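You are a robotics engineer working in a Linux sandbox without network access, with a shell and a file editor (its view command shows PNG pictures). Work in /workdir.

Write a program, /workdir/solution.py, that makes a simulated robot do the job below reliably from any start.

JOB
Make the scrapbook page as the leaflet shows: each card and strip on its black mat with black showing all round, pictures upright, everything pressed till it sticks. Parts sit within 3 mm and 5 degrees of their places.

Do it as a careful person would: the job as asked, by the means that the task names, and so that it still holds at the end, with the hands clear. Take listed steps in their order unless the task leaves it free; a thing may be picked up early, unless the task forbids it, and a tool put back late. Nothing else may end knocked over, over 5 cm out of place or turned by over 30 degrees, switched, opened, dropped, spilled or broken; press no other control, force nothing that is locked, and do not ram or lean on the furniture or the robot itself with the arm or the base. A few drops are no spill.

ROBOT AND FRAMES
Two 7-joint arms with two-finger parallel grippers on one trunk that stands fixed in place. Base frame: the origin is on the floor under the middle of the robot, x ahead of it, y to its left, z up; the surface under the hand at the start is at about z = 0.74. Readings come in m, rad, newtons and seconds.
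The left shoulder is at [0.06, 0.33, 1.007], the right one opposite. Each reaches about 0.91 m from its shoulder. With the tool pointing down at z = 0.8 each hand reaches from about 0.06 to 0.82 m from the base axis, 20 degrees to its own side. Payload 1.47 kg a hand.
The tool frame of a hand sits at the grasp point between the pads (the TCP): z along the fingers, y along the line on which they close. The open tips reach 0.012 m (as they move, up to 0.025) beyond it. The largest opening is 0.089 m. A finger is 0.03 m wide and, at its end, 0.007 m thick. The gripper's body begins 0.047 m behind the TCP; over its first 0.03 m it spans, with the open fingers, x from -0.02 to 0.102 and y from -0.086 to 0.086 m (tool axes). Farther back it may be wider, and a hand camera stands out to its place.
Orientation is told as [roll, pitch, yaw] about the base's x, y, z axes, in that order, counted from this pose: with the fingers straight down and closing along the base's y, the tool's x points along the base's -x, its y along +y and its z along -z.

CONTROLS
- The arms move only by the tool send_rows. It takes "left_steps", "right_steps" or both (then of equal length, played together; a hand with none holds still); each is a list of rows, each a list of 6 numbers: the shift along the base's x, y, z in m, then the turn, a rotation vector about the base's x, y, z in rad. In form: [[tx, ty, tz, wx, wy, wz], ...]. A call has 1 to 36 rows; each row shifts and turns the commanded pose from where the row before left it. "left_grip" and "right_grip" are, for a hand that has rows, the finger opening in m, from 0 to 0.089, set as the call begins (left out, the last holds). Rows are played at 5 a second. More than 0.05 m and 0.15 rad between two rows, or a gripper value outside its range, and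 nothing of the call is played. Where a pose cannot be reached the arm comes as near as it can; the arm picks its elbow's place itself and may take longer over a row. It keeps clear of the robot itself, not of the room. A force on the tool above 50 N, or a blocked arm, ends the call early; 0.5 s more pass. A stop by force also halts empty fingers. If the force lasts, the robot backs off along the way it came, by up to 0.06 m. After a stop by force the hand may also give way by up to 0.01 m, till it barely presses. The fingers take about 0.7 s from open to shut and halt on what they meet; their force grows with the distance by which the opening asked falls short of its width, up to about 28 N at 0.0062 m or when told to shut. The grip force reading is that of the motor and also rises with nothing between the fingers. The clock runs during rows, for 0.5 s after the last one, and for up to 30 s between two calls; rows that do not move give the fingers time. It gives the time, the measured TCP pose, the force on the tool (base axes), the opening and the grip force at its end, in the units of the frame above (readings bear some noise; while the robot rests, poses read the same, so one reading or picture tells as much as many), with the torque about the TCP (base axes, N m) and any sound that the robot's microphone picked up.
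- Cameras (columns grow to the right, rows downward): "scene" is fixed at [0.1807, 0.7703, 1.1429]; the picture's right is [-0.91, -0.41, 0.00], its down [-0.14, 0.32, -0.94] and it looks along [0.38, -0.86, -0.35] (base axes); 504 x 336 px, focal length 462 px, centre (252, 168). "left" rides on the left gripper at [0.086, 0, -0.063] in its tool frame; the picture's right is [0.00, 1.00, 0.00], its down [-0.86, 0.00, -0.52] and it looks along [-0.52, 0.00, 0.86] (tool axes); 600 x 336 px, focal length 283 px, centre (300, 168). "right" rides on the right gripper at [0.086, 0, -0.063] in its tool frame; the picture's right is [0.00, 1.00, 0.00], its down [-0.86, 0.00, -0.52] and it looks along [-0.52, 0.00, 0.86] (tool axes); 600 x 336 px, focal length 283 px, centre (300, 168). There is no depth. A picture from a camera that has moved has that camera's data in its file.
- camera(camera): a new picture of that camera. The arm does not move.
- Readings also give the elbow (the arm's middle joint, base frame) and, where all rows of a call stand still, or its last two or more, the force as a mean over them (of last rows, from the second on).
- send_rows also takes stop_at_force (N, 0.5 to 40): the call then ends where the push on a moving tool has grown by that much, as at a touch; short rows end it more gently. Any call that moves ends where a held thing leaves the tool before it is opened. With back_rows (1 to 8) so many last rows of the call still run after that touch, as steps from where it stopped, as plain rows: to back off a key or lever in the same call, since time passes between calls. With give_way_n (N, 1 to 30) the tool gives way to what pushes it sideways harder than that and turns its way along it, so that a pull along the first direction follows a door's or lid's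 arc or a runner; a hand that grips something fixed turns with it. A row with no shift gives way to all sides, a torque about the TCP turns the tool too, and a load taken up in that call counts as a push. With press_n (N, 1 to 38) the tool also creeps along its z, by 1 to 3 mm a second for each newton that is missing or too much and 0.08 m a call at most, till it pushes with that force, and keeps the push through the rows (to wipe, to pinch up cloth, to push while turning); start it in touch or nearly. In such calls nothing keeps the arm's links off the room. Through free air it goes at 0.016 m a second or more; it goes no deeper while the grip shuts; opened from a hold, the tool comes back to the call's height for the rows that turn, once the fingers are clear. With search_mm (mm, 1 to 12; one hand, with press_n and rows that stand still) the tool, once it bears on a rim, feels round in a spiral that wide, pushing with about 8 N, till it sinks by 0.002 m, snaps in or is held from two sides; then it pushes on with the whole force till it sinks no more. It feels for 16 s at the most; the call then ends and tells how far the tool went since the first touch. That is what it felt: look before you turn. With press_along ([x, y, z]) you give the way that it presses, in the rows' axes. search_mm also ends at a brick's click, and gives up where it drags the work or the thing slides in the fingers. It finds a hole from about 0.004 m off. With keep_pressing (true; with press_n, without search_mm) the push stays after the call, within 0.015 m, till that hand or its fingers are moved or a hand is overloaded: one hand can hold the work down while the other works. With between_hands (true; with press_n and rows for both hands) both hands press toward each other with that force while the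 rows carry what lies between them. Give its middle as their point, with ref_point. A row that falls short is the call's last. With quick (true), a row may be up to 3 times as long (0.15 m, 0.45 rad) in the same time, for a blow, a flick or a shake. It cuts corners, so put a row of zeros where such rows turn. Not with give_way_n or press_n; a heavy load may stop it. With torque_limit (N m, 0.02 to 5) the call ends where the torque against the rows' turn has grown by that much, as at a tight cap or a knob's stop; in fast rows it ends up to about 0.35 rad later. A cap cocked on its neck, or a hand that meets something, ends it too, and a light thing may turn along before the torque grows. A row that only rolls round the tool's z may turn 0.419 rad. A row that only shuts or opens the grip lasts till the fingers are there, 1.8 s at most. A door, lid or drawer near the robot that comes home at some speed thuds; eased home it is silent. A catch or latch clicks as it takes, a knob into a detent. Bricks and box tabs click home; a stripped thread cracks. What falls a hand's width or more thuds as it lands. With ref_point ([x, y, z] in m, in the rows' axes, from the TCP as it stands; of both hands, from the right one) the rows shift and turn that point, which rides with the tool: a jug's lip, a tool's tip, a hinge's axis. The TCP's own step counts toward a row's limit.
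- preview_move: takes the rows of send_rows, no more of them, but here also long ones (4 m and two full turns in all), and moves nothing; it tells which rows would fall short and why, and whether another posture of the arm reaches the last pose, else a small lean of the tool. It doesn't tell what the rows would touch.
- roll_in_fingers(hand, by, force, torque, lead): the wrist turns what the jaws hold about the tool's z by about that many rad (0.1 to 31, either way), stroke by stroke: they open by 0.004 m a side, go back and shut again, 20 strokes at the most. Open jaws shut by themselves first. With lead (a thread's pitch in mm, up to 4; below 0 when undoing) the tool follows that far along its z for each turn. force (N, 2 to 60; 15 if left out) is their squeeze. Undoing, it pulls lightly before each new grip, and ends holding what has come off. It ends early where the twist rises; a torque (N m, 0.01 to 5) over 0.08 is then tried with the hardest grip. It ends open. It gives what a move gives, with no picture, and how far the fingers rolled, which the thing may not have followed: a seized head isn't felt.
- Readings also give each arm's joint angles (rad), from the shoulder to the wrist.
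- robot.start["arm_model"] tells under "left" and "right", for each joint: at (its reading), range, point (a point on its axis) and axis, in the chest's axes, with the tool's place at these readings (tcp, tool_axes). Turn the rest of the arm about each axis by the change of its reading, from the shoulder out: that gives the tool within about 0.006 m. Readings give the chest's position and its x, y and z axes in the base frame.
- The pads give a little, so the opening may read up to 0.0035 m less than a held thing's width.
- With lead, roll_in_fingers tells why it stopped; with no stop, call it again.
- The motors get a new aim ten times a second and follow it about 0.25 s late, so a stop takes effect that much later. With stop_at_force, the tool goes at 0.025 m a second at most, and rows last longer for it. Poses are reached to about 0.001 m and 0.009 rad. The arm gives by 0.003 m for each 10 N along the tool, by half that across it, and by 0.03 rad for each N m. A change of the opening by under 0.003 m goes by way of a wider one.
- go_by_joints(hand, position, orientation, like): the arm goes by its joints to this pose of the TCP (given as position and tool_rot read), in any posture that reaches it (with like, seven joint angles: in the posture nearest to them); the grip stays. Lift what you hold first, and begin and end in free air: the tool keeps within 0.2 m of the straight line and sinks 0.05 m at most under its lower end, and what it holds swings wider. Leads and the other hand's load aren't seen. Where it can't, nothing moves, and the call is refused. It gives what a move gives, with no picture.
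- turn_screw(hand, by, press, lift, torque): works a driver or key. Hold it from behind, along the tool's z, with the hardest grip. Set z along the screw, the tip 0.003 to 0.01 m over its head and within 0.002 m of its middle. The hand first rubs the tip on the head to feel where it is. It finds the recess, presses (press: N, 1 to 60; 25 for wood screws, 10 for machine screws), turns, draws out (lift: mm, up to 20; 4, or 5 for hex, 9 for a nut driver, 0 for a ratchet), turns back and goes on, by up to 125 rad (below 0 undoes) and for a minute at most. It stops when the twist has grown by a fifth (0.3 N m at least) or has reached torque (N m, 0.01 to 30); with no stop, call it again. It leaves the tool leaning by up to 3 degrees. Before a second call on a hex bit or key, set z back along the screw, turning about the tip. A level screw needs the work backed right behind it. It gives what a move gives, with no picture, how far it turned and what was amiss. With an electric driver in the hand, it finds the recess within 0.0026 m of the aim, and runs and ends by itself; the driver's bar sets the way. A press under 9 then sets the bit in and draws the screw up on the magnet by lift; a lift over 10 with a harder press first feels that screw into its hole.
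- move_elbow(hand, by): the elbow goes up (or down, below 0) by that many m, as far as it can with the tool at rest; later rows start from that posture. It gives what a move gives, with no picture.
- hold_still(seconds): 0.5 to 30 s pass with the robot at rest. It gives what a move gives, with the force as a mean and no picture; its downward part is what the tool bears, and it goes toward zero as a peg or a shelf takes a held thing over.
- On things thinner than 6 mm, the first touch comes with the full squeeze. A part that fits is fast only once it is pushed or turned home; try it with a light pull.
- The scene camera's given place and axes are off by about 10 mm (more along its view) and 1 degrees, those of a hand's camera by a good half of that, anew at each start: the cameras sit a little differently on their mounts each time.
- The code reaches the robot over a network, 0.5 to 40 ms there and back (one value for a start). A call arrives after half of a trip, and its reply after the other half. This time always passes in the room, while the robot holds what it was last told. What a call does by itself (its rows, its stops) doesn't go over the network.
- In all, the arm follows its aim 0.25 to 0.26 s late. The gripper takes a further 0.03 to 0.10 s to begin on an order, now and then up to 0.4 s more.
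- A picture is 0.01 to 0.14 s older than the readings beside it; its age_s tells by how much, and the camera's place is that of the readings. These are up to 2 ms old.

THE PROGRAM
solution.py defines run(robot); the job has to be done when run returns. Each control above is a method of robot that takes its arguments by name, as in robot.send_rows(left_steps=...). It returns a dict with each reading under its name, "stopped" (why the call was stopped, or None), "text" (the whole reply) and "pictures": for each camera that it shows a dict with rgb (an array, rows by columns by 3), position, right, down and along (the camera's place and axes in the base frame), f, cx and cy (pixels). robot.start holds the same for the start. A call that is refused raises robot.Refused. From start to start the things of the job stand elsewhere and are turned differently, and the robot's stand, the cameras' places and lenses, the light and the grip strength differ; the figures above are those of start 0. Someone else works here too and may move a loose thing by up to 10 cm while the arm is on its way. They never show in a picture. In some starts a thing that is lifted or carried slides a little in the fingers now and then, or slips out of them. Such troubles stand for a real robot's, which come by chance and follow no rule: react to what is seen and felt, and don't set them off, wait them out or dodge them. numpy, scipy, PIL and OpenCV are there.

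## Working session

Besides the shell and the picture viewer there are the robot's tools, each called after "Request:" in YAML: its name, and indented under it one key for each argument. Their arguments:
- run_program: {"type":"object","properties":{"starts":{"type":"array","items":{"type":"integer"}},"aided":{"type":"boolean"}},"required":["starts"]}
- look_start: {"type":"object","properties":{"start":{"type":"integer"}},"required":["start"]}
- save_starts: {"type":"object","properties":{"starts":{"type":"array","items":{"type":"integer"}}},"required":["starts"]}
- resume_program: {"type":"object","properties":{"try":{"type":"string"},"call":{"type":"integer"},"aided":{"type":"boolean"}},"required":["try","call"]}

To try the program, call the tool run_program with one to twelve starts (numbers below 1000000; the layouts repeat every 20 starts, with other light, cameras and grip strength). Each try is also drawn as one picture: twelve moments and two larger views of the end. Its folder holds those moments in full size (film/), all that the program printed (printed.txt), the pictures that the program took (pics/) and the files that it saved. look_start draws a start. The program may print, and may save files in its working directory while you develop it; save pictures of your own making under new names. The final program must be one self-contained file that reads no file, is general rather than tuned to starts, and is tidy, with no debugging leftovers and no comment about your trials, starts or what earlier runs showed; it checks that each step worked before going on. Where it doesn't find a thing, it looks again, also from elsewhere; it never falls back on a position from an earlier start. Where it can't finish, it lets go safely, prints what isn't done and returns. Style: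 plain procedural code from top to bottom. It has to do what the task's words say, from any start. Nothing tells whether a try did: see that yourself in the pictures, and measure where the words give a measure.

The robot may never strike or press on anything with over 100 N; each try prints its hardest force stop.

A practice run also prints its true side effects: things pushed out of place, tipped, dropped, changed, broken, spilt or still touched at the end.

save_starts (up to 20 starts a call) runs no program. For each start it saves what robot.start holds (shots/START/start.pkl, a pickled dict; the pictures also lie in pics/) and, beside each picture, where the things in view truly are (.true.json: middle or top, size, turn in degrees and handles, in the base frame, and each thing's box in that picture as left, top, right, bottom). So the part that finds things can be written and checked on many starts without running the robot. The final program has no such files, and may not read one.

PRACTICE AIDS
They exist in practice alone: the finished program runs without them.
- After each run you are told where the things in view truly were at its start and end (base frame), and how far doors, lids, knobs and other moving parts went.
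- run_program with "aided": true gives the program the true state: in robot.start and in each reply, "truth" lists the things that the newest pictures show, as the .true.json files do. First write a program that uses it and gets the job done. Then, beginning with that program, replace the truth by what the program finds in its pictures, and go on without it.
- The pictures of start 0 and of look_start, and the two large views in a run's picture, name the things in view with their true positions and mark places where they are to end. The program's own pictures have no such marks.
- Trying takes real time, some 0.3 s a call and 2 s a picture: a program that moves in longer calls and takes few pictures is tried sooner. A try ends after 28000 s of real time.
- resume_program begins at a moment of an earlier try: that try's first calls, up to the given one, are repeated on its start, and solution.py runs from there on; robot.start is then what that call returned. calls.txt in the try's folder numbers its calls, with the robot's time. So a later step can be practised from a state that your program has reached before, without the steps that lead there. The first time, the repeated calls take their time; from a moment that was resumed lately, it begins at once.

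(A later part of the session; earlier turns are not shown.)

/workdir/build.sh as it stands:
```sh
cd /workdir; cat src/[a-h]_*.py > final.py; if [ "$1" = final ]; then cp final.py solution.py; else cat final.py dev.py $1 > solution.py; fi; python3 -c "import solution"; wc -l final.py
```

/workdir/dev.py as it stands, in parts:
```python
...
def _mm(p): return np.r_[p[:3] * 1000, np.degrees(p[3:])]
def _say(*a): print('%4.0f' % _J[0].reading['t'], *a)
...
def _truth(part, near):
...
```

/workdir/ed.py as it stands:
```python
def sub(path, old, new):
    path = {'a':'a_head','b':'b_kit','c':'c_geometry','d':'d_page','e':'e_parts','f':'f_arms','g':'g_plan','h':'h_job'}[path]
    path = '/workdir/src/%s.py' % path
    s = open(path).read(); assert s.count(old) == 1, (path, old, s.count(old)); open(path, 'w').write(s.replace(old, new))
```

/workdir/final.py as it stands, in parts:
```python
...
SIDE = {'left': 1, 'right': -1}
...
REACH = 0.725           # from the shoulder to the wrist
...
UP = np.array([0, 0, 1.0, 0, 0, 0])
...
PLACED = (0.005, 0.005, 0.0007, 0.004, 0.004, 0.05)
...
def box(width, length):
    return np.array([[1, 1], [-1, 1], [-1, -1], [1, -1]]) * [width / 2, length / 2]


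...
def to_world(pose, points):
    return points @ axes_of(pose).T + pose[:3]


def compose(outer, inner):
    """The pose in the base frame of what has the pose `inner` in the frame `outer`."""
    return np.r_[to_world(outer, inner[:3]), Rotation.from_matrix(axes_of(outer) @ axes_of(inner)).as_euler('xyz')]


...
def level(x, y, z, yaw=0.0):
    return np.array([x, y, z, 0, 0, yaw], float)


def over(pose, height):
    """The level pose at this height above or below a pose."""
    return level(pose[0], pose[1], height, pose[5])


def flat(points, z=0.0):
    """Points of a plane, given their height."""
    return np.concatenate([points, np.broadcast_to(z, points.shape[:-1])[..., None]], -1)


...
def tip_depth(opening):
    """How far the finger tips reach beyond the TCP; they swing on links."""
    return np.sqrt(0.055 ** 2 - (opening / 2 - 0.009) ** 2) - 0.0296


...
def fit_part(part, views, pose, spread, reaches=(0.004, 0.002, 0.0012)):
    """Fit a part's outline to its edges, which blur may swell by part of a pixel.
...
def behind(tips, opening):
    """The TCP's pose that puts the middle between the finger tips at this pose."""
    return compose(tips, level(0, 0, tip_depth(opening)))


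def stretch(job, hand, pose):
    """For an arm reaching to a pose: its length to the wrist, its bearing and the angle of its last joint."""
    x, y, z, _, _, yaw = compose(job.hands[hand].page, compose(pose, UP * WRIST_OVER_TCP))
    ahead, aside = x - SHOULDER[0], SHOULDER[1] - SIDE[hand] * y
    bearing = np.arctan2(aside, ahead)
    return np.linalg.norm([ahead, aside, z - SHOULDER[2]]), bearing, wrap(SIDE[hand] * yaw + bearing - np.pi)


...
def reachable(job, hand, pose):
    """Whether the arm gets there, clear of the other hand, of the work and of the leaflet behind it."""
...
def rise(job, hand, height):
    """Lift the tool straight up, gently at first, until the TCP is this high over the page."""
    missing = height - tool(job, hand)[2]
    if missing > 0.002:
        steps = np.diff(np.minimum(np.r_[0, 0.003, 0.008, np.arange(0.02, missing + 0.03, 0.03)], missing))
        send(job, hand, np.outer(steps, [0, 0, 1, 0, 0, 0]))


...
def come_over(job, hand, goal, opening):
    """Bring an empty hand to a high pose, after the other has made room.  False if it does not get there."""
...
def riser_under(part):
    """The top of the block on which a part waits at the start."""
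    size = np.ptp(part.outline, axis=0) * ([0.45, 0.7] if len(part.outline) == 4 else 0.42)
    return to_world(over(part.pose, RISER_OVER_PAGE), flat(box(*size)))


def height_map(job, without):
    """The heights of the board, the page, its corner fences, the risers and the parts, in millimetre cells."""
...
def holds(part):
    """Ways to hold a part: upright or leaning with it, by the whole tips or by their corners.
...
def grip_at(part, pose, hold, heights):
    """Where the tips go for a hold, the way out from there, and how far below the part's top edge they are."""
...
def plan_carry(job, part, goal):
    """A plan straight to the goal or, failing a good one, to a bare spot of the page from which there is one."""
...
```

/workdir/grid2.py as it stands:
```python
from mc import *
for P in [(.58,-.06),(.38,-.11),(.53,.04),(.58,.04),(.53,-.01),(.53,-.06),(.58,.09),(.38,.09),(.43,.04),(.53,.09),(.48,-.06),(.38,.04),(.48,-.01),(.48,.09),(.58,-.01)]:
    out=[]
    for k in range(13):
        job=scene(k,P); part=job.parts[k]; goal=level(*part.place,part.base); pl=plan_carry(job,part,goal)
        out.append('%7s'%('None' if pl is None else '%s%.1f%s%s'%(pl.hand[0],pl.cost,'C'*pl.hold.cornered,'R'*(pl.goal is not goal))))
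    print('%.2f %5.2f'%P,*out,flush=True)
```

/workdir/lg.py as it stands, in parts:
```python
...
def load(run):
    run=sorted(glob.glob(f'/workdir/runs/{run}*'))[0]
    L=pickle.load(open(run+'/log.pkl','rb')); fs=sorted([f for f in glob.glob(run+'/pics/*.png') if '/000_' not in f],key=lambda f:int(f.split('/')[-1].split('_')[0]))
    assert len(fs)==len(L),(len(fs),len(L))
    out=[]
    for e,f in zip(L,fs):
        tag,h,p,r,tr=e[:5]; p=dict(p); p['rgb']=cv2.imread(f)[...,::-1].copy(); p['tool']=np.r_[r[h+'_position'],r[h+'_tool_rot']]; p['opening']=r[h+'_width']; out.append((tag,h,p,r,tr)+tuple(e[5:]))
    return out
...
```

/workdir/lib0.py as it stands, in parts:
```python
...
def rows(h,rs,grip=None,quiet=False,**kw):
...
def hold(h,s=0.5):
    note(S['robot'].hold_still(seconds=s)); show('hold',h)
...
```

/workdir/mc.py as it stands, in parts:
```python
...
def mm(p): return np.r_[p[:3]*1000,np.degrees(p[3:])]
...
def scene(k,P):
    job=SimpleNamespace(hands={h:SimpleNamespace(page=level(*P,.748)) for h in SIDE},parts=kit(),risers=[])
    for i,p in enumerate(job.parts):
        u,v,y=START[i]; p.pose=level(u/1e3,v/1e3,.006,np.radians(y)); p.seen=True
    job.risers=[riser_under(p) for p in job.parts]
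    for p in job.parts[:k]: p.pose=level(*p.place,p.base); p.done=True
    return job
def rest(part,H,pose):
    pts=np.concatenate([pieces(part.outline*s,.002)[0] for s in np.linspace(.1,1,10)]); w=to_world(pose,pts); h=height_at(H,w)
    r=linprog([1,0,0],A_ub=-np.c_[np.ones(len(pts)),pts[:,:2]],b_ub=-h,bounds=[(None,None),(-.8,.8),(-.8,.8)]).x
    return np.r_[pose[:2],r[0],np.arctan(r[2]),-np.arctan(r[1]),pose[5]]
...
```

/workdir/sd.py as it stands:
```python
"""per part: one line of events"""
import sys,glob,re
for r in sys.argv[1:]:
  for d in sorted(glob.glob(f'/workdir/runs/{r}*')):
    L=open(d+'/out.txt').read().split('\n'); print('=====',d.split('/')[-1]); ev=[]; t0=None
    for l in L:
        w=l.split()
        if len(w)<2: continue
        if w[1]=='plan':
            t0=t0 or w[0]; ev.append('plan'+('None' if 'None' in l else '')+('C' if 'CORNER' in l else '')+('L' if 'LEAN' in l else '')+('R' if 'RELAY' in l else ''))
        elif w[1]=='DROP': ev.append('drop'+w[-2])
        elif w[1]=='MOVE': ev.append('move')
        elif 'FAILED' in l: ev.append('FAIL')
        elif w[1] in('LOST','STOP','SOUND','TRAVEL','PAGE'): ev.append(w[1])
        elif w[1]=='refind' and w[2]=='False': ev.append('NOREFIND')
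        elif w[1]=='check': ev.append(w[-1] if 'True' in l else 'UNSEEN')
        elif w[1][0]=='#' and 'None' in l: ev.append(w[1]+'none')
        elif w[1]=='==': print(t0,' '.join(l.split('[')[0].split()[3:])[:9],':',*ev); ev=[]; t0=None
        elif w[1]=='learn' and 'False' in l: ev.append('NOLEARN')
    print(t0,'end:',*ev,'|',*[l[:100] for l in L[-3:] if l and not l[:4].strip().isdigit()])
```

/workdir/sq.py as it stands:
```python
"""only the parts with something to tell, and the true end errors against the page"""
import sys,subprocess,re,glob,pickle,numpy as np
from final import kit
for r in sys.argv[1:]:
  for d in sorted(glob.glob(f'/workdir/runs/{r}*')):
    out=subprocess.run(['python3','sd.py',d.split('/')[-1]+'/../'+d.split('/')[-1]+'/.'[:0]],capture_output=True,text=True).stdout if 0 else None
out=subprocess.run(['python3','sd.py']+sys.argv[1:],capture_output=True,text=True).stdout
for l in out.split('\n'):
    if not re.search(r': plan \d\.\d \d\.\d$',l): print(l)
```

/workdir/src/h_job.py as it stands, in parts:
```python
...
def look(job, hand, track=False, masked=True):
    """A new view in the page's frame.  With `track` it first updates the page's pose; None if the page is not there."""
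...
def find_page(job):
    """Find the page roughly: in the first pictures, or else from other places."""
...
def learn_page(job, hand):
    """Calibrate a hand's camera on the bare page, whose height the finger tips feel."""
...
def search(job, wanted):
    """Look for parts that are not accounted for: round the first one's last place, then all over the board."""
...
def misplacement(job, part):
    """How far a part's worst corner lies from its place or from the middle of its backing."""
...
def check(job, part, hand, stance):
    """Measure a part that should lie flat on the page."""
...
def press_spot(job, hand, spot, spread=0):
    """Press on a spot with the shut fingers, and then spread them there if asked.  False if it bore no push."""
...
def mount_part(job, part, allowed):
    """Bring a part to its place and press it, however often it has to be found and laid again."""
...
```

```bash
cd /workdir; python3 sq.py 063 | grep -vE "^None [a-z ]+: [0-9.]+$" | cut -c1-220; grep -c pushed runs/063*/out.txt; grep -E "CLINGS|stays.*tilt" runs/063*/out.txt | cut -c6-150
```

```text
===== 063_start27
106 thin blac : plan STOP LOST plan 1.1 1.1
294 end: planR 302.9 plan 0.4 #49none #50none UNSEEN planNone planNone planNone planNone planNone planNone planNone | Stopped: no hand can take the aeroplane to its place Not done: left mat, middle mat, right mat, broad 
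===== 063_start41
317 compass : plan STOP LOST plan 1.1 1.1
740 aeroplane : 7.4 plan 0.9 1.1
869 aeroplane : #122none #123none UNSEEN planNone planCL FAIL planCL FAIL planCL 0.5 0.6
1041 orange st : 4.8 plan 1.8 1.7
1697 aeroplane : 9.3 plan 0.5 0.6
2746 aeroplane : #453none #454none UNSEEN plan 0.9 1.1
2880 aeroplane : #470none #471none UNSEEN planCR FAIL planCL FAIL planLR 228.0 plan 1.0 0.7
None orange st : 1.6 1.9
None end: 0.6 1.1 0.2 | Not done: left mat, middle mat, right mat, broad black strip, beach print, motto card, hills print, 
===== 063_start52
105 thin blac : plan LOST plan 0.5 0.5
237 orange st : plan 0.4 3.6 plan 1.0 1.0
644 compass : 2.8 plan 1.1 1.0
775 aeroplane : 10.1 plan 1.0 1.3
856 aeroplane : 2.6 plan 1.5 1.8
999 compass : 5.6 plan 0.9 1.0
1940 aeroplane : 4.1 plan 0.5 0.4
None end: 1.3 0.6 0.9 0.4 | Not done: left mat, middle mat, right mat, broad black strip, beach print, motto card, hills print, 
===== 063_start55
108 thin blac : plan 0.5 0.9 0.8
303 aeroplane : planR 301.7 plan 0.7 0.4
792 aeroplane : 6.4 plan 0.4 0.5
1281 aeroplane : 9.2 plan 0.6 0.9
1406 aeroplane : #206none #207none UNSEEN planC FAIL planL FAIL plan FAIL planL 1.0 1.3
1573 orange st : 3.8 plan 1.1 1.1
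1707 aeroplane : 2.9 plan 0.9 1.3
1790 aeroplane : 2.6 plan 0.7 0.9
2262 aeroplane : STOP 13.5 planC 0.6 0.7
None orange st : 1.0 0.9
None end: 1.0 1.0 0.9 1.2 | Not done: left mat, middle mat, right mat, broad black strip, beach print, motto card, hills print, 

runs/063_start27/out.txt:10
runs/063_start41/out.txt:160
runs/063_start52/out.txt:148
runs/063_start55/out.txt:161
063_start27/out.txt: 389    CLINGS #46 aeroplane 0.73 0.27 / 0.00 0.00 | [ 130.  -100.    27.5   49. ] tilt 82
063_start27/out.txt: 401    CLINGS #47 aeroplane 0.00 0.00 / 0.00 0.00 | [128.  -86.    0.5  16. ]
063_start27/out.txt: 413    CLINGS #48 aeroplane 0.00 0.00 / 0.10 0.10 | [128.  -87.   -0.5  16. ]
063_start41/out.txt: 701    CLINGS #103 aeroplane 1.00 1.00 / 0.00 0.00 | [ 128.  -114.    12.5    1. ] tilt 8
063_start41/out.txt: 715    CLINGS #105 aeroplane 0.51 0.23 / 0.00 0.00 | [ 127.  -115.    37.5    1. ] tilt 11
063_start41/out.txt: 726    CLINGS #106 aeroplane 0.00 0.00 / 0.12 0.22 | [ 120.  -114.    -0.5    1. ]
063_start41/out.txt: 822    CLINGS #119 aeroplane 0.73 0.27 / 0.00 0.00 | [122.  -99.   25.5  -6. ] tilt 81
063_start41/out.txt: 833    CLINGS #120 aeroplane 0.00 0.00 / 0.00 0.00 | [114.  -88.    4.5   7. ] tilt 17
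063_start41/out.txt: 844    CLINGS #121 aeroplane 0.00 0.00 / 0.00 0.00 | [108.  -86.    3.5 -26. ] tilt 17
063_start41/out.txt:1668    CLINGS #263 aeroplane 1.00 1.00 / 0.00 0.00 | [ 125.  -115.    10.5  -10. ] tilt 18
063_start41/out.txt:1680    CLINGS #264 aeroplane 0.00 0.00 / 0.15 0.01 | [ 125.  -115.     0.5  -13. ]
063_start41/out.txt:2700    CLINGS #450 aeroplane 1.00 1.00 / 0.00 0.00 | [ 121.  -115.     8.5  -25. ] tilt 27
063_start41/out.txt:2711    CLINGS #451 aeroplane 0.00 0.00 / 0.20 0.02 | [ 121.  -117.    -0.5  -25. ]
063_start41/out.txt:2721    CLINGS #452 aeroplane 0.20 0.02 / 0.18 0.11 | [ 121.  -117.    -0.5  -25. ]
063_start41/out.txt:2832    CLINGS #467 aeroplane 0.73 0.27 / 0.00 0.00 | [ 122.  -102.    26.5   11. ] tilt 82
063_start41/out.txt:2844    CLINGS #468 aeroplane 0.00 0.00 / 0.00 0.00 | [115.  -92.    4.5  32. ] tilt 16
063_start41/out.txt:2855    CLINGS #469 aeroplane 0.00 0.00 / 0.00 0.00 | [115.  -92.    4.5  32. ] tilt 16
063_start52/out.txt: 293    CLINGS #32 orange strip 0.62 0.00 / 0.55 0.00 | [87. -1. 46.  0.]
063_start52/out.txt: 627    CLINGS #79 compass 0.90 0.85 / 0.16 0.26 | [-124.  110.   41.    1.] tilt 9
063_start52/out.txt: 759    CLINGS #99 aeroplane 1.00 1.00 / 0.00 0.00 | [ 124.  -114.    10.5  -11. ] tilt 25
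063_start52/out.txt: 839    CLINGS #110 aeroplane 1.00 1.00 / 0.21 0.24 | [ 128.  -114.     5.5   -2. ] tilt 28
063_start52/out.txt: 972    CLINGS #128 compass 1.00 1.00 / 0.00 0.00 | [-124.  109.   11.   -1.] tilt 10
063_start52/out.txt: 982    CLINGS #129 compass 0.00 0.00 / 0.05 0.16 | [-128.  112.    0.   -3.]
063_start52/out.txt:1924    CLINGS #299 aeroplane 1.00 1.00 / 0.00 0.00 | [ 130.  -114.    13.5    0. ] tilt 3
063_start55/out.txt: 164    CLINGS #16 thin black strip 0.50 0.00 / 0.00 0.00 | [87.  0. 41.  0.]
063_start55/out.txt: 775    CLINGS #107 aeroplane 1.00 1.00 / 0.00 0.00 | [ 125.  -115.    10.5   -3. ] tilt 11
063_start55/out.txt:1252    CLINGS #190 aeroplane 1.00 1.00 / 0.00 0.00 | [ 126.  -114.    10.5  -11. ] tilt 15
063_start55/out.txt:1264    CLINGS #191 aeroplane 0.00 0.00 / 0.31 0.27 | [ 126.  -115.     0.5  -13. ]
063_start55/out.txt:1356    CLINGS #203 aeroplane 0.73 0.27 / 0.00 0.00 | [ 122.  -102.    28.5   -4. ] tilt 80
063_start55/out.txt:1367    CLINGS #204 aeroplane 0.00 0.00 / 0.00 0.00 | [120.  -87.    1.5   4. ] tilt 8
063_start55/out.txt:1379    CLINGS #205 aeroplane 0.00 0.00 / 0.00 0.00 | [117.  -86.    2.5   2. ] tilt 9
063_start55/out.txt:1690    CLINGS #251 aeroplane 1.00 1.00 / 0.00 0.00 | [ 129.  -113.    11.5    2. ] tilt 9
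063_start55/out.txt:1774    CLINGS #262 aeroplane 1.00 1.00 / 0.00 0.00 | [ 128.  -115.    12.5    1. ]
063_start55/out.txt:2225    CLINGS #339 aeroplane 1.00 1.00 / 0.00 0.00 | [ 128.  -115.    11.5   -3. ] tilt 5
063_start55/out.txt:2237    CLINGS #340 aeroplane 0.00 0.00 / 0.31 0.02 | [ 128.  -117.     8.5    2. ] tilt 26
063_start55/out.txt:2248    CLINGS #342 aeroplane 0.47 0.41 / 0.09 0.11 | [ 121.  -117.     0.5   11. ]
063_start55/out.txt:2829    CLINGS #442 orange strip 1.00 0.00 / 0.26 0.00 | [86.  0. 11.  0.] tilt 4
```

```bash
cd /workdir; python3 - <<'E'
from ed import sub
sub('f','''    # Leaning outward gains no sure reach, for the wrist can flip over on the way.
    longest = max(length, stretch(job, hand, over(pose, pose[2]))[0])
''','')
sub('f','return length > 0.15 and longest < REACH and','return 0.15 < length < REACH and')
E
sh build.sh; python3 grid2.py | awk '{print $1,$2,$13}' | tr '\n' ';'; python3 - <<'E'
from mc import *
for P in ((.58,.09),(.58,.04),(.58,-.01),(.58,-.06),(.53,.04)):
  for pose in (level(.128,-.087,0,.28),level(.12,-.087,0.002,.07),level(.13,-.1,0,.8),level(.135,-.12,0,-.4)):
    job=scene(10,P); part=job.parts[10]; part.pose=rest(part,height_map(job,part),pose); goal=level(*part.place,0); pl=plan_carry(job,part,goal)
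    print(P,mm(part.pose),pl and (pl.hand,round(pl.cost,1),pl.hold.cornered,pl.goal is not goal))
E
cat > xc11.py <<'E'
_V = [0]; _send = send
def send(job, hand, rows, opening=None, **k):
    if _V[0] and len(rows) == 4 and np.allclose(rows[-1], .004 * UP): return _send(job, hand, [-0.001 * UP] * 5, stop_at_force=2)
    return _send(job, hand, rows, opening, **k)
def make_page(job):
    find_page(job); [learn_page(job, h) for h in SIDE]; search(job, job.parts); job.risers = [riser_under(p) for p in job.parts if p.seen]
    part = job.parts[10]; mount_part(job, part, .0025); C = [(-45, 0), (0, 0), (-45, 1)]; N = [0] * 3; E = [0] * 3; h = 'right'
    try:
      for block in range(15):
        k = block % 3; _V[0] = C[k][1]
        spot = compose(over(part.pose, 0), level(0, 0, part.thickness, np.radians(C[k][0])))
        if not reachable(job, h, behind(spot, 0)): _say('RES unreachable', k); continue
        come_over(job, h, over(spot, .11), 0); p0 = part.pose
        for n in range(20):
            ok = press_spot(job, h, spot); N[k] += 1
            rise(job, h, .005 + tip_depth(0) + .012); view = look(job, h); sh = fit_part(part, [view], part.pose, np.array(PLACED))[1]
            t = [t for t in _TR[0] if 'aeroplane' in t['name']]
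            if not t or t[0]['centre'][2] > .753:
                E[k] += 1; _say('RES EVENT', k, n, ok, np.round(sh * 100), _truth(part, part.pose)); press_spot(job, h, spot, .012); break
            _say('SH', k, np.round(sh * 100))
        _V[0] = 0; rise(job, h, .06); check(job, part, h, spot); _say('RES drift', k, n + 1, _mm(part.pose - p0)[[0, 1, 5]])
        if not part.seen or misplacement(job, part) > .003: _say('RES remount'); mount_part(job, part, .0025)
    finally: _say('RES', N, E)
E
sh build.sh xc11.py
```

```text
1190 final.py
0.58 -0.06 l13.9R;0.38 -0.11 r7.7;0.53 0.04 l12.8R;0.58 0.04 l13.6R;0.53 -0.01 l12.9R;0.53 -0.06 r8.6;0.58 0.09 l13.5R;0.38 0.09 l9.3;0.43 0.04 l10.2;0.53 0.09 l10.7;0.48 -0.06 r8.4;0.38 0.04 l9.8;0.48 -0.01 l12.2R;0.48 0.09 l10.3;0.58 -0.01 l13.7R;(0.58, 0.09) [128. -87.  -0.  -0.   0.  16.] None
(0.58, 0.09) [120.  -87.    1.6   4.5   6.2   4. ] None
(0.58, 0.09) [ 130.  -100.    -0.    -0.     0.    45.8] None
(0.58, 0.09) [ 135.  -120.    -0.    -0.     0.   -22.9] None
(0.58, 0.04) [128. -87.  -0.  -0.   0.  16.] None
(0.58, 0.04) [120.  -87.    1.6   4.5   6.2   4. ] ('right', np.float64(14.0), False, False)
(0.58, 0.04) [ 130.  -100.    -0.    -0.     0.    45.8] None
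(0.58, 0.04) [ 135.  -120.    -0.    -0.     0.   -22.9] None
(0.58, -0.01) [128. -87.  -0.  -0.   0.  16.] None
(0.58, -0.01) [120.  -87.    1.6   4.5   6.2   4. ] ('right', np.float64(13.8), False, False)
(0.58, -0.01) [ 130.  -100.    -0.    -0.     0.    45.8] None
(0.58, -0.01) [ 135.  -120.    -0.    -0.     0.   -22.9] None
(0.58, -0.06) [128. -87.  -0.  -0.   0.  16.] None
(0.58, -0.06) [120.  -87.    1.6   4.5   6.2   4. ] ('right', np.float64(16.2), True, False)
(0.58, -0.06) [ 130.  -100.    -0.    -0.     0.    45.8] None
(0.58, -0.06) [ 135.  -120.    -0.    -0.     0.   -22.9] None
(0.53, 0.04) [128. -87.  -0.  -0.   0.  16.] ('left', np.float64(8.3), False, False)
(0.53, 0.04) [120.  -87.    1.6   4.5   6.2   4. ] ('right', np.float64(13.5), False, False)
(0.53, 0.04) [ 130.  -100.    -0.    -0.     0.    45.8] None
(0.53, 0.04) [ 135.  -120.    -0.    -0.     0.   -22.9] None
1190 final.py
```

Request:
run_program:
  starts: [41,52,55,23]
  aided: true

```text
start 41: the program ran to its end; ended at 2312 s after 1955 calls; force stops 0; side effects: lay plane is still touched; picture: runs/064_start41/film.png
truly, at the start (base frame, m): thin black strip middle [0.42, 0.135, 0.756], turned 0.0 degrees; orange pattern strip middle [0.42, 0.08, 0.756], turned 0.0 degrees; small black mat middle [0.495, -0.442, 0.756], turned -90.0 degrees; small beach print middle [0.495, -0.328, 0.756], turned -90.0 degrees; small black mat middle [0.385, -0.442, 0.756], turned -90.0 degrees; motto card middle [0.385, -0.328, 0.756], turned -90.0 degrees; small black mat middle [0.275, -0.442, 0.756], turned -90.0 degrees; small hills print middle [0.275, -0.328, 0.756], turned -90.0 degrees; broad black strip middle [0.42, 0.264, 0.756], turned 0.0 degrees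; grey marbled band middle [0.42, 0.196, 0.756], turned 0.0 degrees; gold chipboard star middle [0.262, 0.095, 0.757], turned -90.0 degrees; brown chipboard compass middle [0.26, 0.165, 0.756], turned -90.0 degrees; red chipboard aeroplane middle [0.26, 0.235, 0.757], turned -90.0 degrees; polka-dot album page middle [0.38, -0.11, 0.747], turned -90.0 degrees; pink project board middle [0.38, -0.11, 0.747], turned -90.0 degrees; scrapbook page leaflet middle [0.712, -0.187, 0.873], turned -88.0 degrees
truly, at the end (base frame, m): thin black strip middle [0.421, 0.136, 0.756], turned 0.0 degrees; orange pattern strip middle [0.421, 0.081, 0.756], turned 0.0 degrees; small black mat middle [0.497, -0.441, 0.756], turned -90.0 degrees; small beach print middle [0.497, -0.327, 0.756], turned -90.0 degrees; small black mat middle [0.387, -0.441, 0.756], turned -90.0 degrees; motto card middle [0.387, -0.327, 0.756], turned -90.0 degrees; small black mat middle [0.277, -0.442, 0.756], turned -90.0 degrees; small hills print middle [0.277, -0.328, 0.756], turned -90.0 degrees; broad black strip middle [0.421, 0.265, 0.756], turned 0.0 degrees; grey marbled band middle [0.421, 0.197, 0.756], turned 0.0 degrees; gold chipboard star middle [0.263, 0.095, 0.757], turned -90.0 degrees; brown chipboard compass middle [0.261, 0.165, 0.756], turned -90.0 degrees; red chipboard aeroplane middle [0.236, -0.522, 1.045], turned -134.0 degrees
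Not done: left mat, middle mat, right mat, broad black strip, thin black strip, beach print, motto card, hills print, grey band, orange strip, aeroplane, compass, star

start 52: the program ran to its end; ended at 2697 s after 2371 calls; force stops 0; side effects: none; picture: runs/064_start52/film.png
truly, at the start (base frame, m): thin black strip middle [0.52, 0.185, 0.756], turned 0.0 degrees; orange pattern strip middle [0.52, 0.13, 0.756], turned 0.0 degrees; small black mat middle [0.595, -0.392, 0.756], turned -90.0 degrees; small beach print middle [0.595, -0.278, 0.756], turned -90.0 degrees; small black mat middle [0.485, -0.392, 0.756], turned -90.0 degrees; motto card middle [0.485, -0.278, 0.756], turned -90.0 degrees; small black mat middle [0.375, -0.392, 0.756], turned -90.0 degrees; small hills print middle [0.375, -0.278, 0.756], turned -90.0 degrees; broad black strip middle [0.52, 0.314, 0.756], turned 0.0 degrees; grey marbled band middle [0.52, 0.246, 0.756], turned 0.0 degrees; gold chipboard star middle [0.362, 0.145, 0.757], turned -90.0 degrees; brown chipboard compass middle [0.36, 0.215, 0.756], turned -90.0 degrees; red chipboard aeroplane middle [0.36, 0.285, 0.757], turned -90.0 degrees; polka-dot album page middle [0.48, -0.06, 0.747], turned -90.0 degrees; pink project board middle [0.48, -0.06, 0.747], turned -90.0 degrees; scrapbook page leaflet middle [0.81, -0.024, 0.873], turned -92.0 degrees
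truly, at the end (base frame, m): thin black strip middle [0.522, 0.186, 0.756], turned 0.0 degrees; orange pattern strip middle [0.522, 0.131, 0.756], turned 0.0 degrees; small black mat middle [0.598, -0.391, 0.756], turned -90.0 degrees; small beach print middle [0.598, -0.277, 0.756], turned -90.0 degrees; small black mat middle [0.488, -0.391, 0.756], turned -90.0 degrees; motto card middle [0.488, -0.277, 0.756], turned -90.0 degrees; small black mat middle [0.378, -0.391, 0.756], turned -90.0 degrees; small hills print middle [0.378, -0.277, 0.756], turned -90.0 degrees; broad black strip middle [0.521, 0.315, 0.756], turned 0.0 degrees; grey marbled band middle [0.522, 0.247, 0.756], turned 0.0 degrees; gold chipboard star middle [0.364, 0.146, 0.757], turned -90.0 degrees; brown chipboard compass middle [0.362, 0.216, 0.756], turned -90.0 degrees; red chipboard aeroplane middle [0.611, -0.172, 0.75], turned -90.0 degrees
Not done: left mat, middle mat, right mat, broad black strip, thin black strip, beach print, motto card, hills print, grey band, orange strip, compass, star

start 55: the program ran to its end; ended at 2862 s after 2418 calls; force stops 0; side effects: none; picture: runs/064_start55/film.png
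truly, at the start (base frame, m): thin black strip middle [0.52, 0.235, 0.756], turned 0.0 degrees; orange pattern strip middle [0.52, 0.18, 0.756], turned 0.0 degrees; small black mat middle [0.595, -0.342, 0.756], turned -90.0 degrees; small beach print middle [0.595, -0.228, 0.756], turned -90.0 degrees; small black mat middle [0.485, -0.342, 0.756], turned -90.0 degrees; motto card middle [0.485, -0.228, 0.756], turned -90.0 degrees; small black mat middle [0.375, -0.342, 0.756], turned -90.0 degrees; small hills print middle [0.375, -0.228, 0.756], turned -90.0 degrees; broad black strip middle [0.52, 0.364, 0.756], turned 0.0 degrees; grey marbled band middle [0.52, 0.296, 0.756], turned 0.0 degrees; gold chipboard star middle [0.362, 0.195, 0.757], turned -90.0 degrees; brown chipboard compass middle [0.36, 0.265, 0.756], turned -90.0 degrees; red chipboard aeroplane middle [0.36, 0.335, 0.757], turned -90.0 degrees; polka-dot album page middle [0.48, -0.01, 0.747], turned -90.0 degrees; pink project board middle [0.48, -0.01, 0.747], turned -90.0 degrees; scrapbook page leaflet middle [0.783, -0.106, 0.873], turned -93.0 degrees
truly, at the end (base frame, m): thin black strip middle [0.521, 0.236, 0.756], turned 0.0 degrees; orange pattern strip middle [0.521, 0.181, 0.756], turned 0.0 degrees; small black mat middle [0.598, -0.34, 0.756], turned -90.0 degrees; small beach print middle [0.597, -0.226, 0.756], turned -90.0 degrees; small black mat middle [0.488, -0.341, 0.756], turned -90.0 degrees; motto card middle [0.487, -0.227, 0.756], turned -90.0 degrees; small black mat middle [0.378, -0.341, 0.756], turned -90.0 degrees; small hills print middle [0.377, -0.227, 0.756], turned -90.0 degrees; broad black strip middle [0.521, 0.365, 0.756], turned 0.0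 degrees; grey marbled band middle [0.521, 0.297, 0.756], turned 0.0 degrees; gold chipboard star middle [0.363, 0.196, 0.757], turned -90.0 degrees; brown chipboard compass middle [0.361, 0.266, 0.756], turned -90.0 degrees; red chipboard aeroplane middle [0.609, -0.121, 0.75], turned -91.0 degrees
Not done: left mat, middle mat, right mat, broad black strip, thin black strip, beach print, motto card, hills print, grey band, orange strip, compass, star

start 23: the program ran to its end; ended at 1149 s after 976 calls; force stops 0; side effects: none; picture: runs/064_start23/film.png
truly, at the start (base frame, m): thin black strip middle [0.62, 0.285, 0.756], turned 0.0 degrees; orange pattern strip middle [0.62, 0.23, 0.756], turned 0.0 degrees; small black mat middle [0.695, -0.292, 0.756], turned -90.0 degrees; small beach print middle [0.695, -0.178, 0.756], turned -90.0 degrees; small black mat middle [0.585, -0.292, 0.756], turned -90.0 degrees; motto card middle [0.585, -0.178, 0.756], turned -90.0 degrees; small black mat middle [0.475, -0.292, 0.756], turned -90.0 degrees; small hills print middle [0.475, -0.178, 0.756], turned -90.0 degrees; broad black strip middle [0.62, 0.414, 0.756], turned 0.0 degrees; grey marbled band middle [0.62, 0.346, 0.756], turned 0.0 degrees; gold chipboard star middle [0.462, 0.245, 0.757], turned -90.0 degrees; brown chipboard compass middle [0.46, 0.315, 0.756], turned -90.0 degrees; red chipboard aeroplane middle [0.46, 0.385, 0.757], turned -90.0 degrees; polka-dot album page middle [0.58, 0.04, 0.747], turned -90.0 degrees; pink project board middle [0.58, 0.04, 0.747], turned -90.0 degrees
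truly, at the end (base frame, m): thin black strip middle [0.621, 0.286, 0.756], turned 0.0 degrees; orange pattern strip middle [0.621, 0.231, 0.756], turned 0.0 degrees; small black mat middle [0.696, -0.291, 0.756], turned -90.0 degrees; small beach print middle [0.696, -0.177, 0.756], turned -90.0 degrees; small black mat middle [0.586, -0.291, 0.756], turned -90.0 degrees; motto card middle [0.586, -0.177, 0.756], turned -90.0 degrees; small black mat middle [0.476, -0.292, 0.756], turned -90.0 degrees; small hills print middle [0.476, -0.178, 0.756], turned -90.0 degrees; broad black strip middle [0.62, 0.415, 0.756], turned 0.0 degrees; grey marbled band middle [0.62, 0.347, 0.756], turned 0.0 degrees; gold chipboard star middle [0.463, 0.245, 0.757], turned -90.0 degrees; brown chipboard compass middle [0.461, 0.315, 0.756], turned -90.0 degrees; red chipboard aeroplane middle [0.713, -0.074, 0.754], turned -90.0 degrees
Not done: left mat, middle mat, right mat, broad black strip, thin black strip, beach print, motto card, hills print, grey band, orange strip, aeroplane, compass, star
```

```bash
cd /workdir; for d in runs/064_*; do echo $d; grep -E "RES (EVENT|\[|unr)" $d/out.txt | cut -c1-120; grep "RES drift" $d/out.txt | awk '{$1="";$2="";$3="";printf "%s;",$0}'; echo; grep SH $d/out.txt | awk '{$1="";$2="";print}' | sort | uniq -c | sort -k2,2 -k1,1nr | awk '{printf "%s;",$0}' | tr -s ' ' | cut -c1-700; echo; done
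```

```text
runs/064_start23
 440 RES EVENT 1 5 True [0. 0.] [ 127.  -114.    12.5    0. ] tilt 11
 772 RES EVENT 0 13 True [0. 0.] [ 127.  -112.    12.5    0. ] tilt 11
1144 RES [34, 6, 20] [1, 1, 0]
   0 20 [-0.2 0.1 0. ];   1 6 [ 0.6 1.4 -0.3];   2 20 [ 0.1 0.1 -0.1];   0 14 [ 0.4 0.5 -0.8];
 30 0 [100. 100.]; 2 0 [ 93. 100.]; 1 0 [82. 96.]; 3 1 [59. 71.]; 1 1 [56. 46.]; 1 1 [94. 94.]; 17 2 [100. 100.]; 3 2 [ 93. 100.];

runs/064_start41
 942 RES EVENT 1 3 True [0. 0.] [ 129.  -115.    12.5    2. ] tilt 12
1201 RES EVENT 2 13 True [0. 0.] [ 129.  -114.    11.5    1. ] tilt 1
1646 RES EVENT 2 5 True [0. 0.] [ 129.  -113.    11.5    1. ] tilt 2
2182 RES EVENT 2 16 True [0. 0.] [ 128.  -114.    10.5    1. ] tilt 10
2308 RES [80, 64, 57] [0, 1, 3]
   0 20 [-0.1 0.3 0.1];   1 20 [-0.1 -0.1 0.1];   2 20 [ 0.1 0.1 -0.1];   0 20 [ 0. -0. 0.];   1 4 [ 1.3 -1. 2.4];   2 14 [-0.1 0.9 1.1];   0 20 [ 0. -0. -0.1];   1 20 [-0. -0.1 0.1];   2 6 [-0.3 -0. -0.9];   0 20 [ 0. -0. 0.];   1 20 [-0.1 -0. 0.1];   2 17 [0. 0. 0.];
 61 0 [100. 100.]; 10 0 [ 87. 100.]; 8 0 [ 85. 100.]; 1 0 [ 88. 100.]; 49 1 [100. 100.]; 7 1 [ 73. 100.]; 3 1 [ 91. 100.]; 1 1 [ 87. 100.]; 1 1 [ 98. 100.]; 1 1 [70. 92.]; 1 1 [88. 94.]; 44 2 [100. 100.]; 8 2 [ 85. 100.]; 2 2 [ 87. 100.]; 1 SHORT [-170. -260. 190. 0. 0. -90.] [-172.1 -201.1 187.8 0.1 0.1 -90.1];

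runs/064_start52
 476 RES EVENT 1 13 True [0. 0.] [ 128.  -114.    12.5    0. ] tilt 3
1307 RES EVENT 0 7 True [0. 0.] [ 128.  -113.    12.5    0. ] tilt 5
2021 RES EVENT 1 9 True [0. 0.] [ 127.  -115.    10.5    0. ] tilt 11
2249 RES EVENT 0 2 True [0. 0.] [ 127.  -114.    12.5   -1. ] tilt 9
2384 RES EVENT 1 6 True [0. 0.] [ 127.  -114.    13.5    0. ] tilt 4
2693 RES [71, 71, 100] [2, 3, 0]
   0 20 [-0.2 0.1 -0. ];   1 14 [-0.1 1.4 -0.5];   2 20 [ 0.1 0.2 -0.2];   0 20 [ 0. -0. -0.];   1 20 [-0.1 -0.1 -0. ];   2 20 [ 0.2 0.1 -0. ];   0 8 [ 2.1 0.5 -0.1];   1 20 [-0.4 -0.1 0. ];   2 20 [ 0.3 0.2 -0.1];   0 20 [ 0.1 -0.1 -0. ];   1 10 [-0.5 -0.7 0.2];   2 20 [ 0.1 0.1 -0.4];   0 3 [ 3.6 0.6 -1.9];   1 7 [1.3 3.7 1.8];   2 20 [-0.2 0.2 -0. ];
 63 0 [100. 100.]; 6 0 [ 93. 100.]; 36 1 [59. 71.]; 22 1 [70. 92.]; 3 1 [56. 46.]; 2 1 [ 94. 100.]; 1 1 [ 73. 100.]; 1 1 [ 77. 100.]; 1 1 [100. 100.]; 1 1 [91. 69.]; 1 1 [94. 94.]; 83 2 [100. 100.]; 15 2 [ 93. 100.]; 2 2 [82. 96.];

runs/064_start55
 550 RES EVENT 1 5 True [0. 0.] [ 128.  -114.    12.5    0. ]
 894 RES EVENT 0 14 True [0. 0.] [ 128.  -114.    11.5   -2. ] tilt 11
 987 RES EVENT 1 7 True [0. 0.] [ 128.  -113.    12.5   -3. ]
1394 RES EVENT 0 15 True [0. 0.] [ 126.  -114.    10.5    0. ] tilt 11
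2034 RES EVENT 1 4 True [0. 0.] [ 127.  -114.    11.5   -2. ] tilt 9
2858 RES [91, 59, 100] [2, 3, 0]
   0 20 [-0.1 0.3 -0. ];   1 6 [ 0.6 0.3 -0.7];   2 20 [ 0.2 0.2 -0.1];   0 15 [-0.8 -0.3 -2.5];   1 8 [1.7 1.4 0.5];   2 20 [-0.1 0.2 -0. ];   0 16 [ 0.3 -0.1 -1.6];   1 20 [-0.1 -0.2 0.1];   2 20 [ 0.2 0.1 -0.1];   0 20 [ 0.1 -0.1 -0. ];   1 5 [ 0.5 0.2 -0.8];   2 20 [-3.2 2.3 -0.6];   0 20 [-0.2 0.3 -0. ];   1 20 [-0. -0.3 0.1];   2 20 [ 0.2 0.3 -0.1];
 71 0 [100. 100.]; 18 0 [ 93. 100.]; 20 1 [91. 69.]; 18 1 [94. 94.]; 7 1 [59. 71.]; 6 1 [77. 83.]; 3 1 [56. 46.]; 2 1 [74. 57.]; 67 2 [100. 100.]; 32 2 [ 93. 100.]; 1 2 [ 70. 100.];
```

```bash
cd /workdir; sed -n '/^ 772 RES EVENT/,$p' runs/064_start23/out.txt | cut -c1-170 | head -70; echo ======; sed -n '/^2182 RES EVENT/,$p' runs/064_start41/out.txt | cut -c1-170 | head -40
```

```text
 772 RES EVENT 0 13 True [0. 0.] [ 127.  -112.    12.5    0. ] tilt 11
 778    pressing [-2.1, 0.2, 15.8]
 782    pushed 4.5 0.012 then 10.4
 786   #85 check aeroplane [ 127.9 -111.8   -0.4   -0.     0.    -1.1] | [ 128.  -112.     0.5   -1. ]
 786  check aeroplane True off 3.6
 786 RES drift 0 14 [ 0.4  0.5 -0.8]
 786 RES remount
 786  plan aeroplane right 16 cost 8.4 tips [ 128.1 -104.7    0.     0.     0.   -91.1] 
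 793   #87 inspect aeroplane [ 127.9 -111.9   -0.7   -0.1    0.    -1.2] | [ 128.  -112.     0.5   -1. ]
 797    settle True  [0.5 0.2 0.  0. ]
 802  picked 0.0392 27.1 [  6.8  -0.  -25.1  -0.1   0.   90. ]
 806   #88 carry aeroplane [ 126.7 -116.1    4.7   -0.6    0.1   -0.1] | [ 127.  -115.     6.5    0. ]
 808    settle True  [-0.3  0.2  0.3 -0.1]
 810    settle True  [-0.4 -0.2 -0.4 -0.1]
 810  laid [ 126.9 -114.2   -0.1] tip z 1.8 [0.8, -0.2, -0.2]
 815   #89 check aeroplane [ 126.6 -113.1   -0.3   -0.     0.    -0. ] | [ 127.  -113.    -0.5    0. ]
 815  check aeroplane True off 1.6
 822    pressing [-2.3, -0.7, 16.5]
 823    pushed 4.4 0 then 10.2
 825    CLINGS #90 aeroplane 1.00 1.00 / 0.00 0.00 | [ 126.  -113.    12.5    0. ] tilt 2
 831    pressing [-1.4, -0.7, 16.0]
 835    pushed 8.3 0.012 then 13.1
 840    stays #92 aeroplane 0.90 0.90 / 1.00 1.00 | [ 127.  -113.     3.5    0. ] tilt 1
 842   #93 check aeroplane [ 126.7 -113.5   -0.1   -0.1   -0.    -0.1] | [ 127.  -113.     3.5    0. ] tilt 1
 842  check aeroplane True off 1.2
 849    pressing [-1.3, 0.2, 16.8]
 851    pushed 8.1 0 then 13.7
 855    stays #95 aeroplane 0.83 1.00 / 1.00 1.00 | [ 127.  -113.     3.5    0. ] tilt 1
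 858   #96 check aeroplane [ 126.7 -113.4   -0.    -0.1   -0.    -0.1] | [ 127.  -113.     3.5    0. ] tilt 1
 858  check aeroplane True off 1.3
 864    pressing [-2.0, -0.7, 15.9]
 866    pushed 8.1 0 then 13.7
 870    stays #98 aeroplane 1.00 1.00 / 1.00 1.00 | [ 127.  -113.     3.5    0. ] tilt 1
 872   #99 check aeroplane [ 126.7 -113.4    0.1   -0.1   -0.1   -0.1] | [ 127.  -113.     3.5    0. ] tilt 1
 872  check aeroplane True off 1.3
 879    pressing [-1.9, 0.2, 16.4]
 881    pushed 8.0 0 then 12.9
 886    stays #101 aeroplane 0.84 1.00 / 1.00 1.00 | [ 127.  -113.     3.5    0. ] tilt 1
 888   #102 check aeroplane [ 126.7 -113.3    0.2   -0.1   -0.1   -0. ] | [ 127.  -113.     3.5    0. ] tilt 1
 888  check aeroplane True off 1.3
 895    pressing [-2.2, -1.6, 16.6]
 896    pushed 8.3 0 then 14.1
 901    stays #104 aeroplane 1.00 1.00 / 1.00 1.00 | [ 127.  -113.     3.5    0. ] tilt 1
 903   #105 check aeroplane [ 126.7 -113.4    0.2   -0.2   -0.1   -0. ] | [ 127.  -113.     3.5    0. ] tilt 1
 903  check aeroplane True off 1.3
 910    pressing [-2.3, 0.0, 15.8]
 912    pushed 8.2 0 then 13.4
 914    CLINGS #106 aeroplane 1.00 1.00 / 0.00 0.00 | [ 123.  -115.    11.5  -11. ] tilt 21
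 919    pressing [-2.8, -1.2, 16.8]
 923    pushed 8.2 0.012 then 14.1
 928    stays #108 aeroplane 0.23 0.57 / 1.00 1.00 | [ 126.  -113.     3.5  -12. ] tilt 1
 930   #109 check aeroplane [ 125.3 -113.9    0.1   -0.2   -0.1  -12.4] | [ 126.  -113.     3.5  -12. ] tilt 1
 930  check aeroplane True off 9.2
 930  plan aeroplane right 22 cost 8.6 tips [ 125.3 -114.     0.1    0.     0.   -12.4] 
 938   #111 inspect aeroplane [ 125.  -113.2    3.9   -0.2   -0.1  -12.5] | [ 126.  -113.     3.5  -12. ] tilt 1
 942    settle True  [-0.2  0.1  0.  -0.2]
 947  picked 0.042 23.6 [  0.3   0.1 -24.6   0.   -0.3   0.2]
 950   #112 carry aeroplane [ 126.2 -112.     2.3    0.4    0.3   -0.3] | [ 128.  -112.     3.5    0. ] tilt 1
 955    settle True  [ 0.3  0.1 -0.2  0.1]
 958    settle False  [0.4 0.4 1.5 0.2]
 958  laid [ 127.3 -114.3    0.2] tip z 4.6 [0.1, 0.0, 1.6]
 964   #113 check aeroplane [ 129.2 -114.     0.    -0.    -0.     0.1] | [ 130.  -114.     3.5    0. ] tilt 1
 964  check aeroplane True off 2.4
 976    pressing [-2.2, -1.1, 15.6]
 977    pushed 8.1 0 then 14.0
 982    stays #115 aeroplane 0.82 0.94 / 1.00 1.00 | [ 130.  -114.     3.5    0. ] tilt 1
 984   #116 check aeroplane [ 129.7 -114.1    0.1   -0.    -0.     0.1] | [ 130.  -114.     3.5    0. ] tilt 1
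 984  check aeroplane True off 2.8
 984  plan aeroplane right 16 cost 7.5 tips [ 129.7 -107.1    0.1    0.     0.   -89.9] 
 992   #118 inspect aeroplane [ 129.7 -113.7    3.    -0.1   -0.1    0. ] | [ 130.  -114.     3.5    0. ] tilt 1
======
2182 RES EVENT 2 16 True [0. 0.] [ 128.  -114.    10.5    1. ] tilt 10
2187    pressing [-2.5, 0.0, 16.0]
2190    pushed 4.7 0.012 then 5.7
2193   #245 check aeroplane None | [  99.  -145.    67.5    2. ] tilt 11
2196   #246 check aeroplane None | [  98.  -146.   101.5    2. ] tilt 10
2196  check aeroplane False off 1.6
2196 RES drift 2 17 [0. 0. 0.]
2196 RES remount
2306    TRAVEL SHORT [-170. -260.  190.    0.    0.  -90.] [-172.1 -201.1  187.8    0.1    0.1  -90.1]
2308 RES [80, 64, 57] [0, 1, 3]
Stopped: the aeroplane is nowhere to be seen
Not done: left mat, middle mat, right mat, broad black strip, thin black strip, beach print, motto card, hills print, grey band, orange strip, aeroplane, compass, star
```

```bash
cd /workdir; cat > why.py <<'E'
from mc import *
for P,pose in (((.53,.04),level(.135,-.12,0,-.4)),((.53,.04),level(.13,-.1,0,.8)),((.58,-.01),level(.128,-.087,0,.28))):
    job=scene(10,P); part=job.parts[10]; H=height_map(job,part); part.pose=rest(part,H,pose); print(P,mm(part.pose))
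    for n,hold in enumerate(holds(part)):
        if hold.leans: continue
        g=grip_at(part,part.pose,hold,H); b=behind(g.tips,hold.width); body=to_world(b, flat(box(0.122, 0.172) - [0.041, 0], 0.047))
        print('  ',n,hold.cornered,'yaw %.0f bite %.1f'%(np.degrees(b[5]),g.bite*1e3),'leaflet %.0f'%(1e3*(body[:,0]-.185-.45*body[:,2]).max()),'low %.0f'%(body[:,2].min()*1e3),[ '%s %.3f %.2f'%(h[0],*np.array(stretch(job,h,b))[[0,2]]) for h in SIDE])
E
python3 why.py; python3 - <<'E'
import json,glob
for f in sorted(glob.glob('/workdir/shots/*/pics/000_scene.true.json'),key=lambda f:int(f.split('/')[3]))[:20]:
    T=json.load(open(f)); T=T if isinstance(T,list) else T.get('things',T)
    pg=[t for t in T if 'album' in t['name']]; lf=[t for t in T if 'leaflet' in t['name']]
    if pg and lf: print(f.split('/')[3],[round(a-b,3) for a,b in zip(lf[0]['centre'],pg[0]['centre'])],{k:v for k,v in lf[0].items() if k not in('name','centre','box')})
E
grep -nE "^[0-9]+ (85[7-9]|86[0-1])\." runs/064_start23/calls.txt
```

```text
(0.53, 0.04) [ 135.  -120.    -0.    -0.     0.   -22.9]
   4 False yaw 67 bite -1.0 leaflet 5 low 77 ['l 0.730 -1.38', 'r 0.660 2.37']
   5 True yaw 67 bite 2.4 leaflet 19 low 63 ['l 0.717 -1.55', 'r 0.750 2.48']
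   10 False yaw 157 bite -1.0 leaflet 43 low 77 ['l 0.731 0.20', 'r 0.655 0.79']
   11 True yaw 157 bite 4.5 leaflet -9 low 61 ['l 0.615 0.23', 'r 0.577 0.94']
   16 False yaw -113 bite -1.0 leaflet 37 low 77 ['l 0.730 1.76', 'r 0.660 -0.77']
   17 True yaw -113 bite -1.5 leaflet 1 low 67 ['l 0.761 1.91', 'r 0.580 -0.91']
   22 False yaw -23 bite -1.0 leaflet -33 low 77 ['l 0.731 -2.95', 'r 0.655 -2.35']
   23 True yaw -23 bite 4.5 leaflet -6 low 61 ['l 0.848 -2.97', 'r 0.743 -2.46']
(0.53, 0.04) [ 130.  -100.    -0.    -0.     0.    45.8]
   4 False yaw 136 bite -3.0 leaflet 37 low 79 ['l 0.709 -0.20', 'r 0.656 1.20']
   5 True yaw 136 bite 4.5 leaflet -6 low 61 ['l 0.593 -0.24', 'r 0.623 1.38']
   10 False yaw -134 bite -3.0 leaflet 42 low 79 ['l 0.716 1.38', 'r 0.658 -0.38']
   11 True yaw -134 bite 4.5 leaflet -0 low 61 ['l 0.703 1.54', 'r 0.549 -0.46']
   16 False yaw -44 bite -3.0 leaflet -22 low 79 ['l 0.709 2.95', 'r 0.656 -1.94']
   17 True yaw -44 bite 4.5 leaflet 2 low 61 ['l 0.826 2.97', 'r 0.707 -2.10']
   22 False yaw 46 bite -3.0 leaflet -15 low 79 ['l 0.716 -1.77', 'r 0.658 2.76']
   23 True yaw 46 bite 4.5 leaflet 8 low 61 ['l 0.748 -1.92', 'r 0.770 2.82']
(0.58, -0.01) [128. -87.  -0.  -0.   0.  16.]
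   4 False yaw 106 bite -3.0 leaflet 16 low 79 ['l 0.771 -0.71', 'r 0.689 1.65']
   5 True yaw 106 bite -3.5 leaflet -15 low 69 ['l 0.685 -0.83', 'r 0.708 1.81']
   10 False yaw -164 bite 5.0 leaflet 33 low 71 ['l 0.776 0.86', 'r 0.689 0.07']
   11 True yaw -164 bite 4.5 leaflet -23 low 61 ['l 0.705 0.99', 'r 0.570 0.08']
   16 False yaw -74 bite -3.0 leaflet -7 low 79 ['l 0.771 2.43', 'r 0.689 -1.50']
   17 True yaw -74 bite -3.5 leaflet 4 low 69 ['l 0.864 2.52', 'r 0.690 -1.67']
   22 False yaw 16 bite 5.0 leaflet -46 low 71 ['l 0.776 -2.28', 'r 0.689 -3.08']
   23 True yaw 16 bite 4.5 leaflet -22 low 61 ['l 0.858 -2.38', 'r 0.807 -3.09']
0 [0.316, -0.092, 0.126] {'size': [0.42, 0.193, 0.265], 'yaw': -83.0, 'tilt': 0, 'foot_top_z': [0.74, 1.005]}
1 [0.332, -0.077, 0.126] {'size': [0.42, 0.193, 0.265], 'yaw': -88.0, 'tilt': 0, 'foot_top_z': [0.74, 1.005]}
8 [0.315, 0.031, 0.126] {'size': [0.42, 0.193, 0.265], 'yaw': -100.0, 'tilt': 0, 'foot_top_z': [0.74, 1.005]}
9 [0.315, 0.048, 0.126] {'size': [0.42, 0.193, 0.265], 'yaw': -88.0, 'tilt': 0, 'foot_top_z': [0.74, 1.005]}
11 [0.314, -0.042, 0.126] {'size': [0.42, 0.193, 0.265], 'yaw': -96.0, 'tilt': 0, 'foot_top_z': [0.74, 1.005]}
12 [0.33, 0.036, 0.126] {'size': [0.42, 0.193, 0.265], 'yaw': -92.0, 'tilt': 0, 'foot_top_z': [0.74, 1.005]}
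13 [0.327, 0.004, 0.126] {'size': [0.42, 0.193, 0.265], 'yaw': -89.0, 'tilt': 0, 'foot_top_z': [0.74, 1.005]}
15 [0.303, -0.096, 0.126] {'size': [0.42, 0.193, 0.265], 'yaw': -93.0, 'tilt': 0, 'foot_top_z': [0.74, 1.005]}
16 [0.301, 0.126, 0.126] {'size': [0.42, 0.193, 0.265], 'yaw': -93.0, 'tilt': 0, 'foot_top_z': [0.74, 1.005]}
18 [0.305, 0.062, 0.126] {'size': [0.42, 0.193, 0.265], 'yaw': -95.0, 'tilt': 0, 'foot_top_z': [0.74, 1.005]}
19 [0.326, 0.036, 0.126] {'size': [0.42, 0.193, 0.265], 'yaw': -101.0, 'tilt': 0, 'foot_top_z': [0.74, 1.005]}
712:712 857.8 s hold_still
713:713 857.8 s camera
714:714 859.4 s send_rows
715:715 860.5 s send_rows
```

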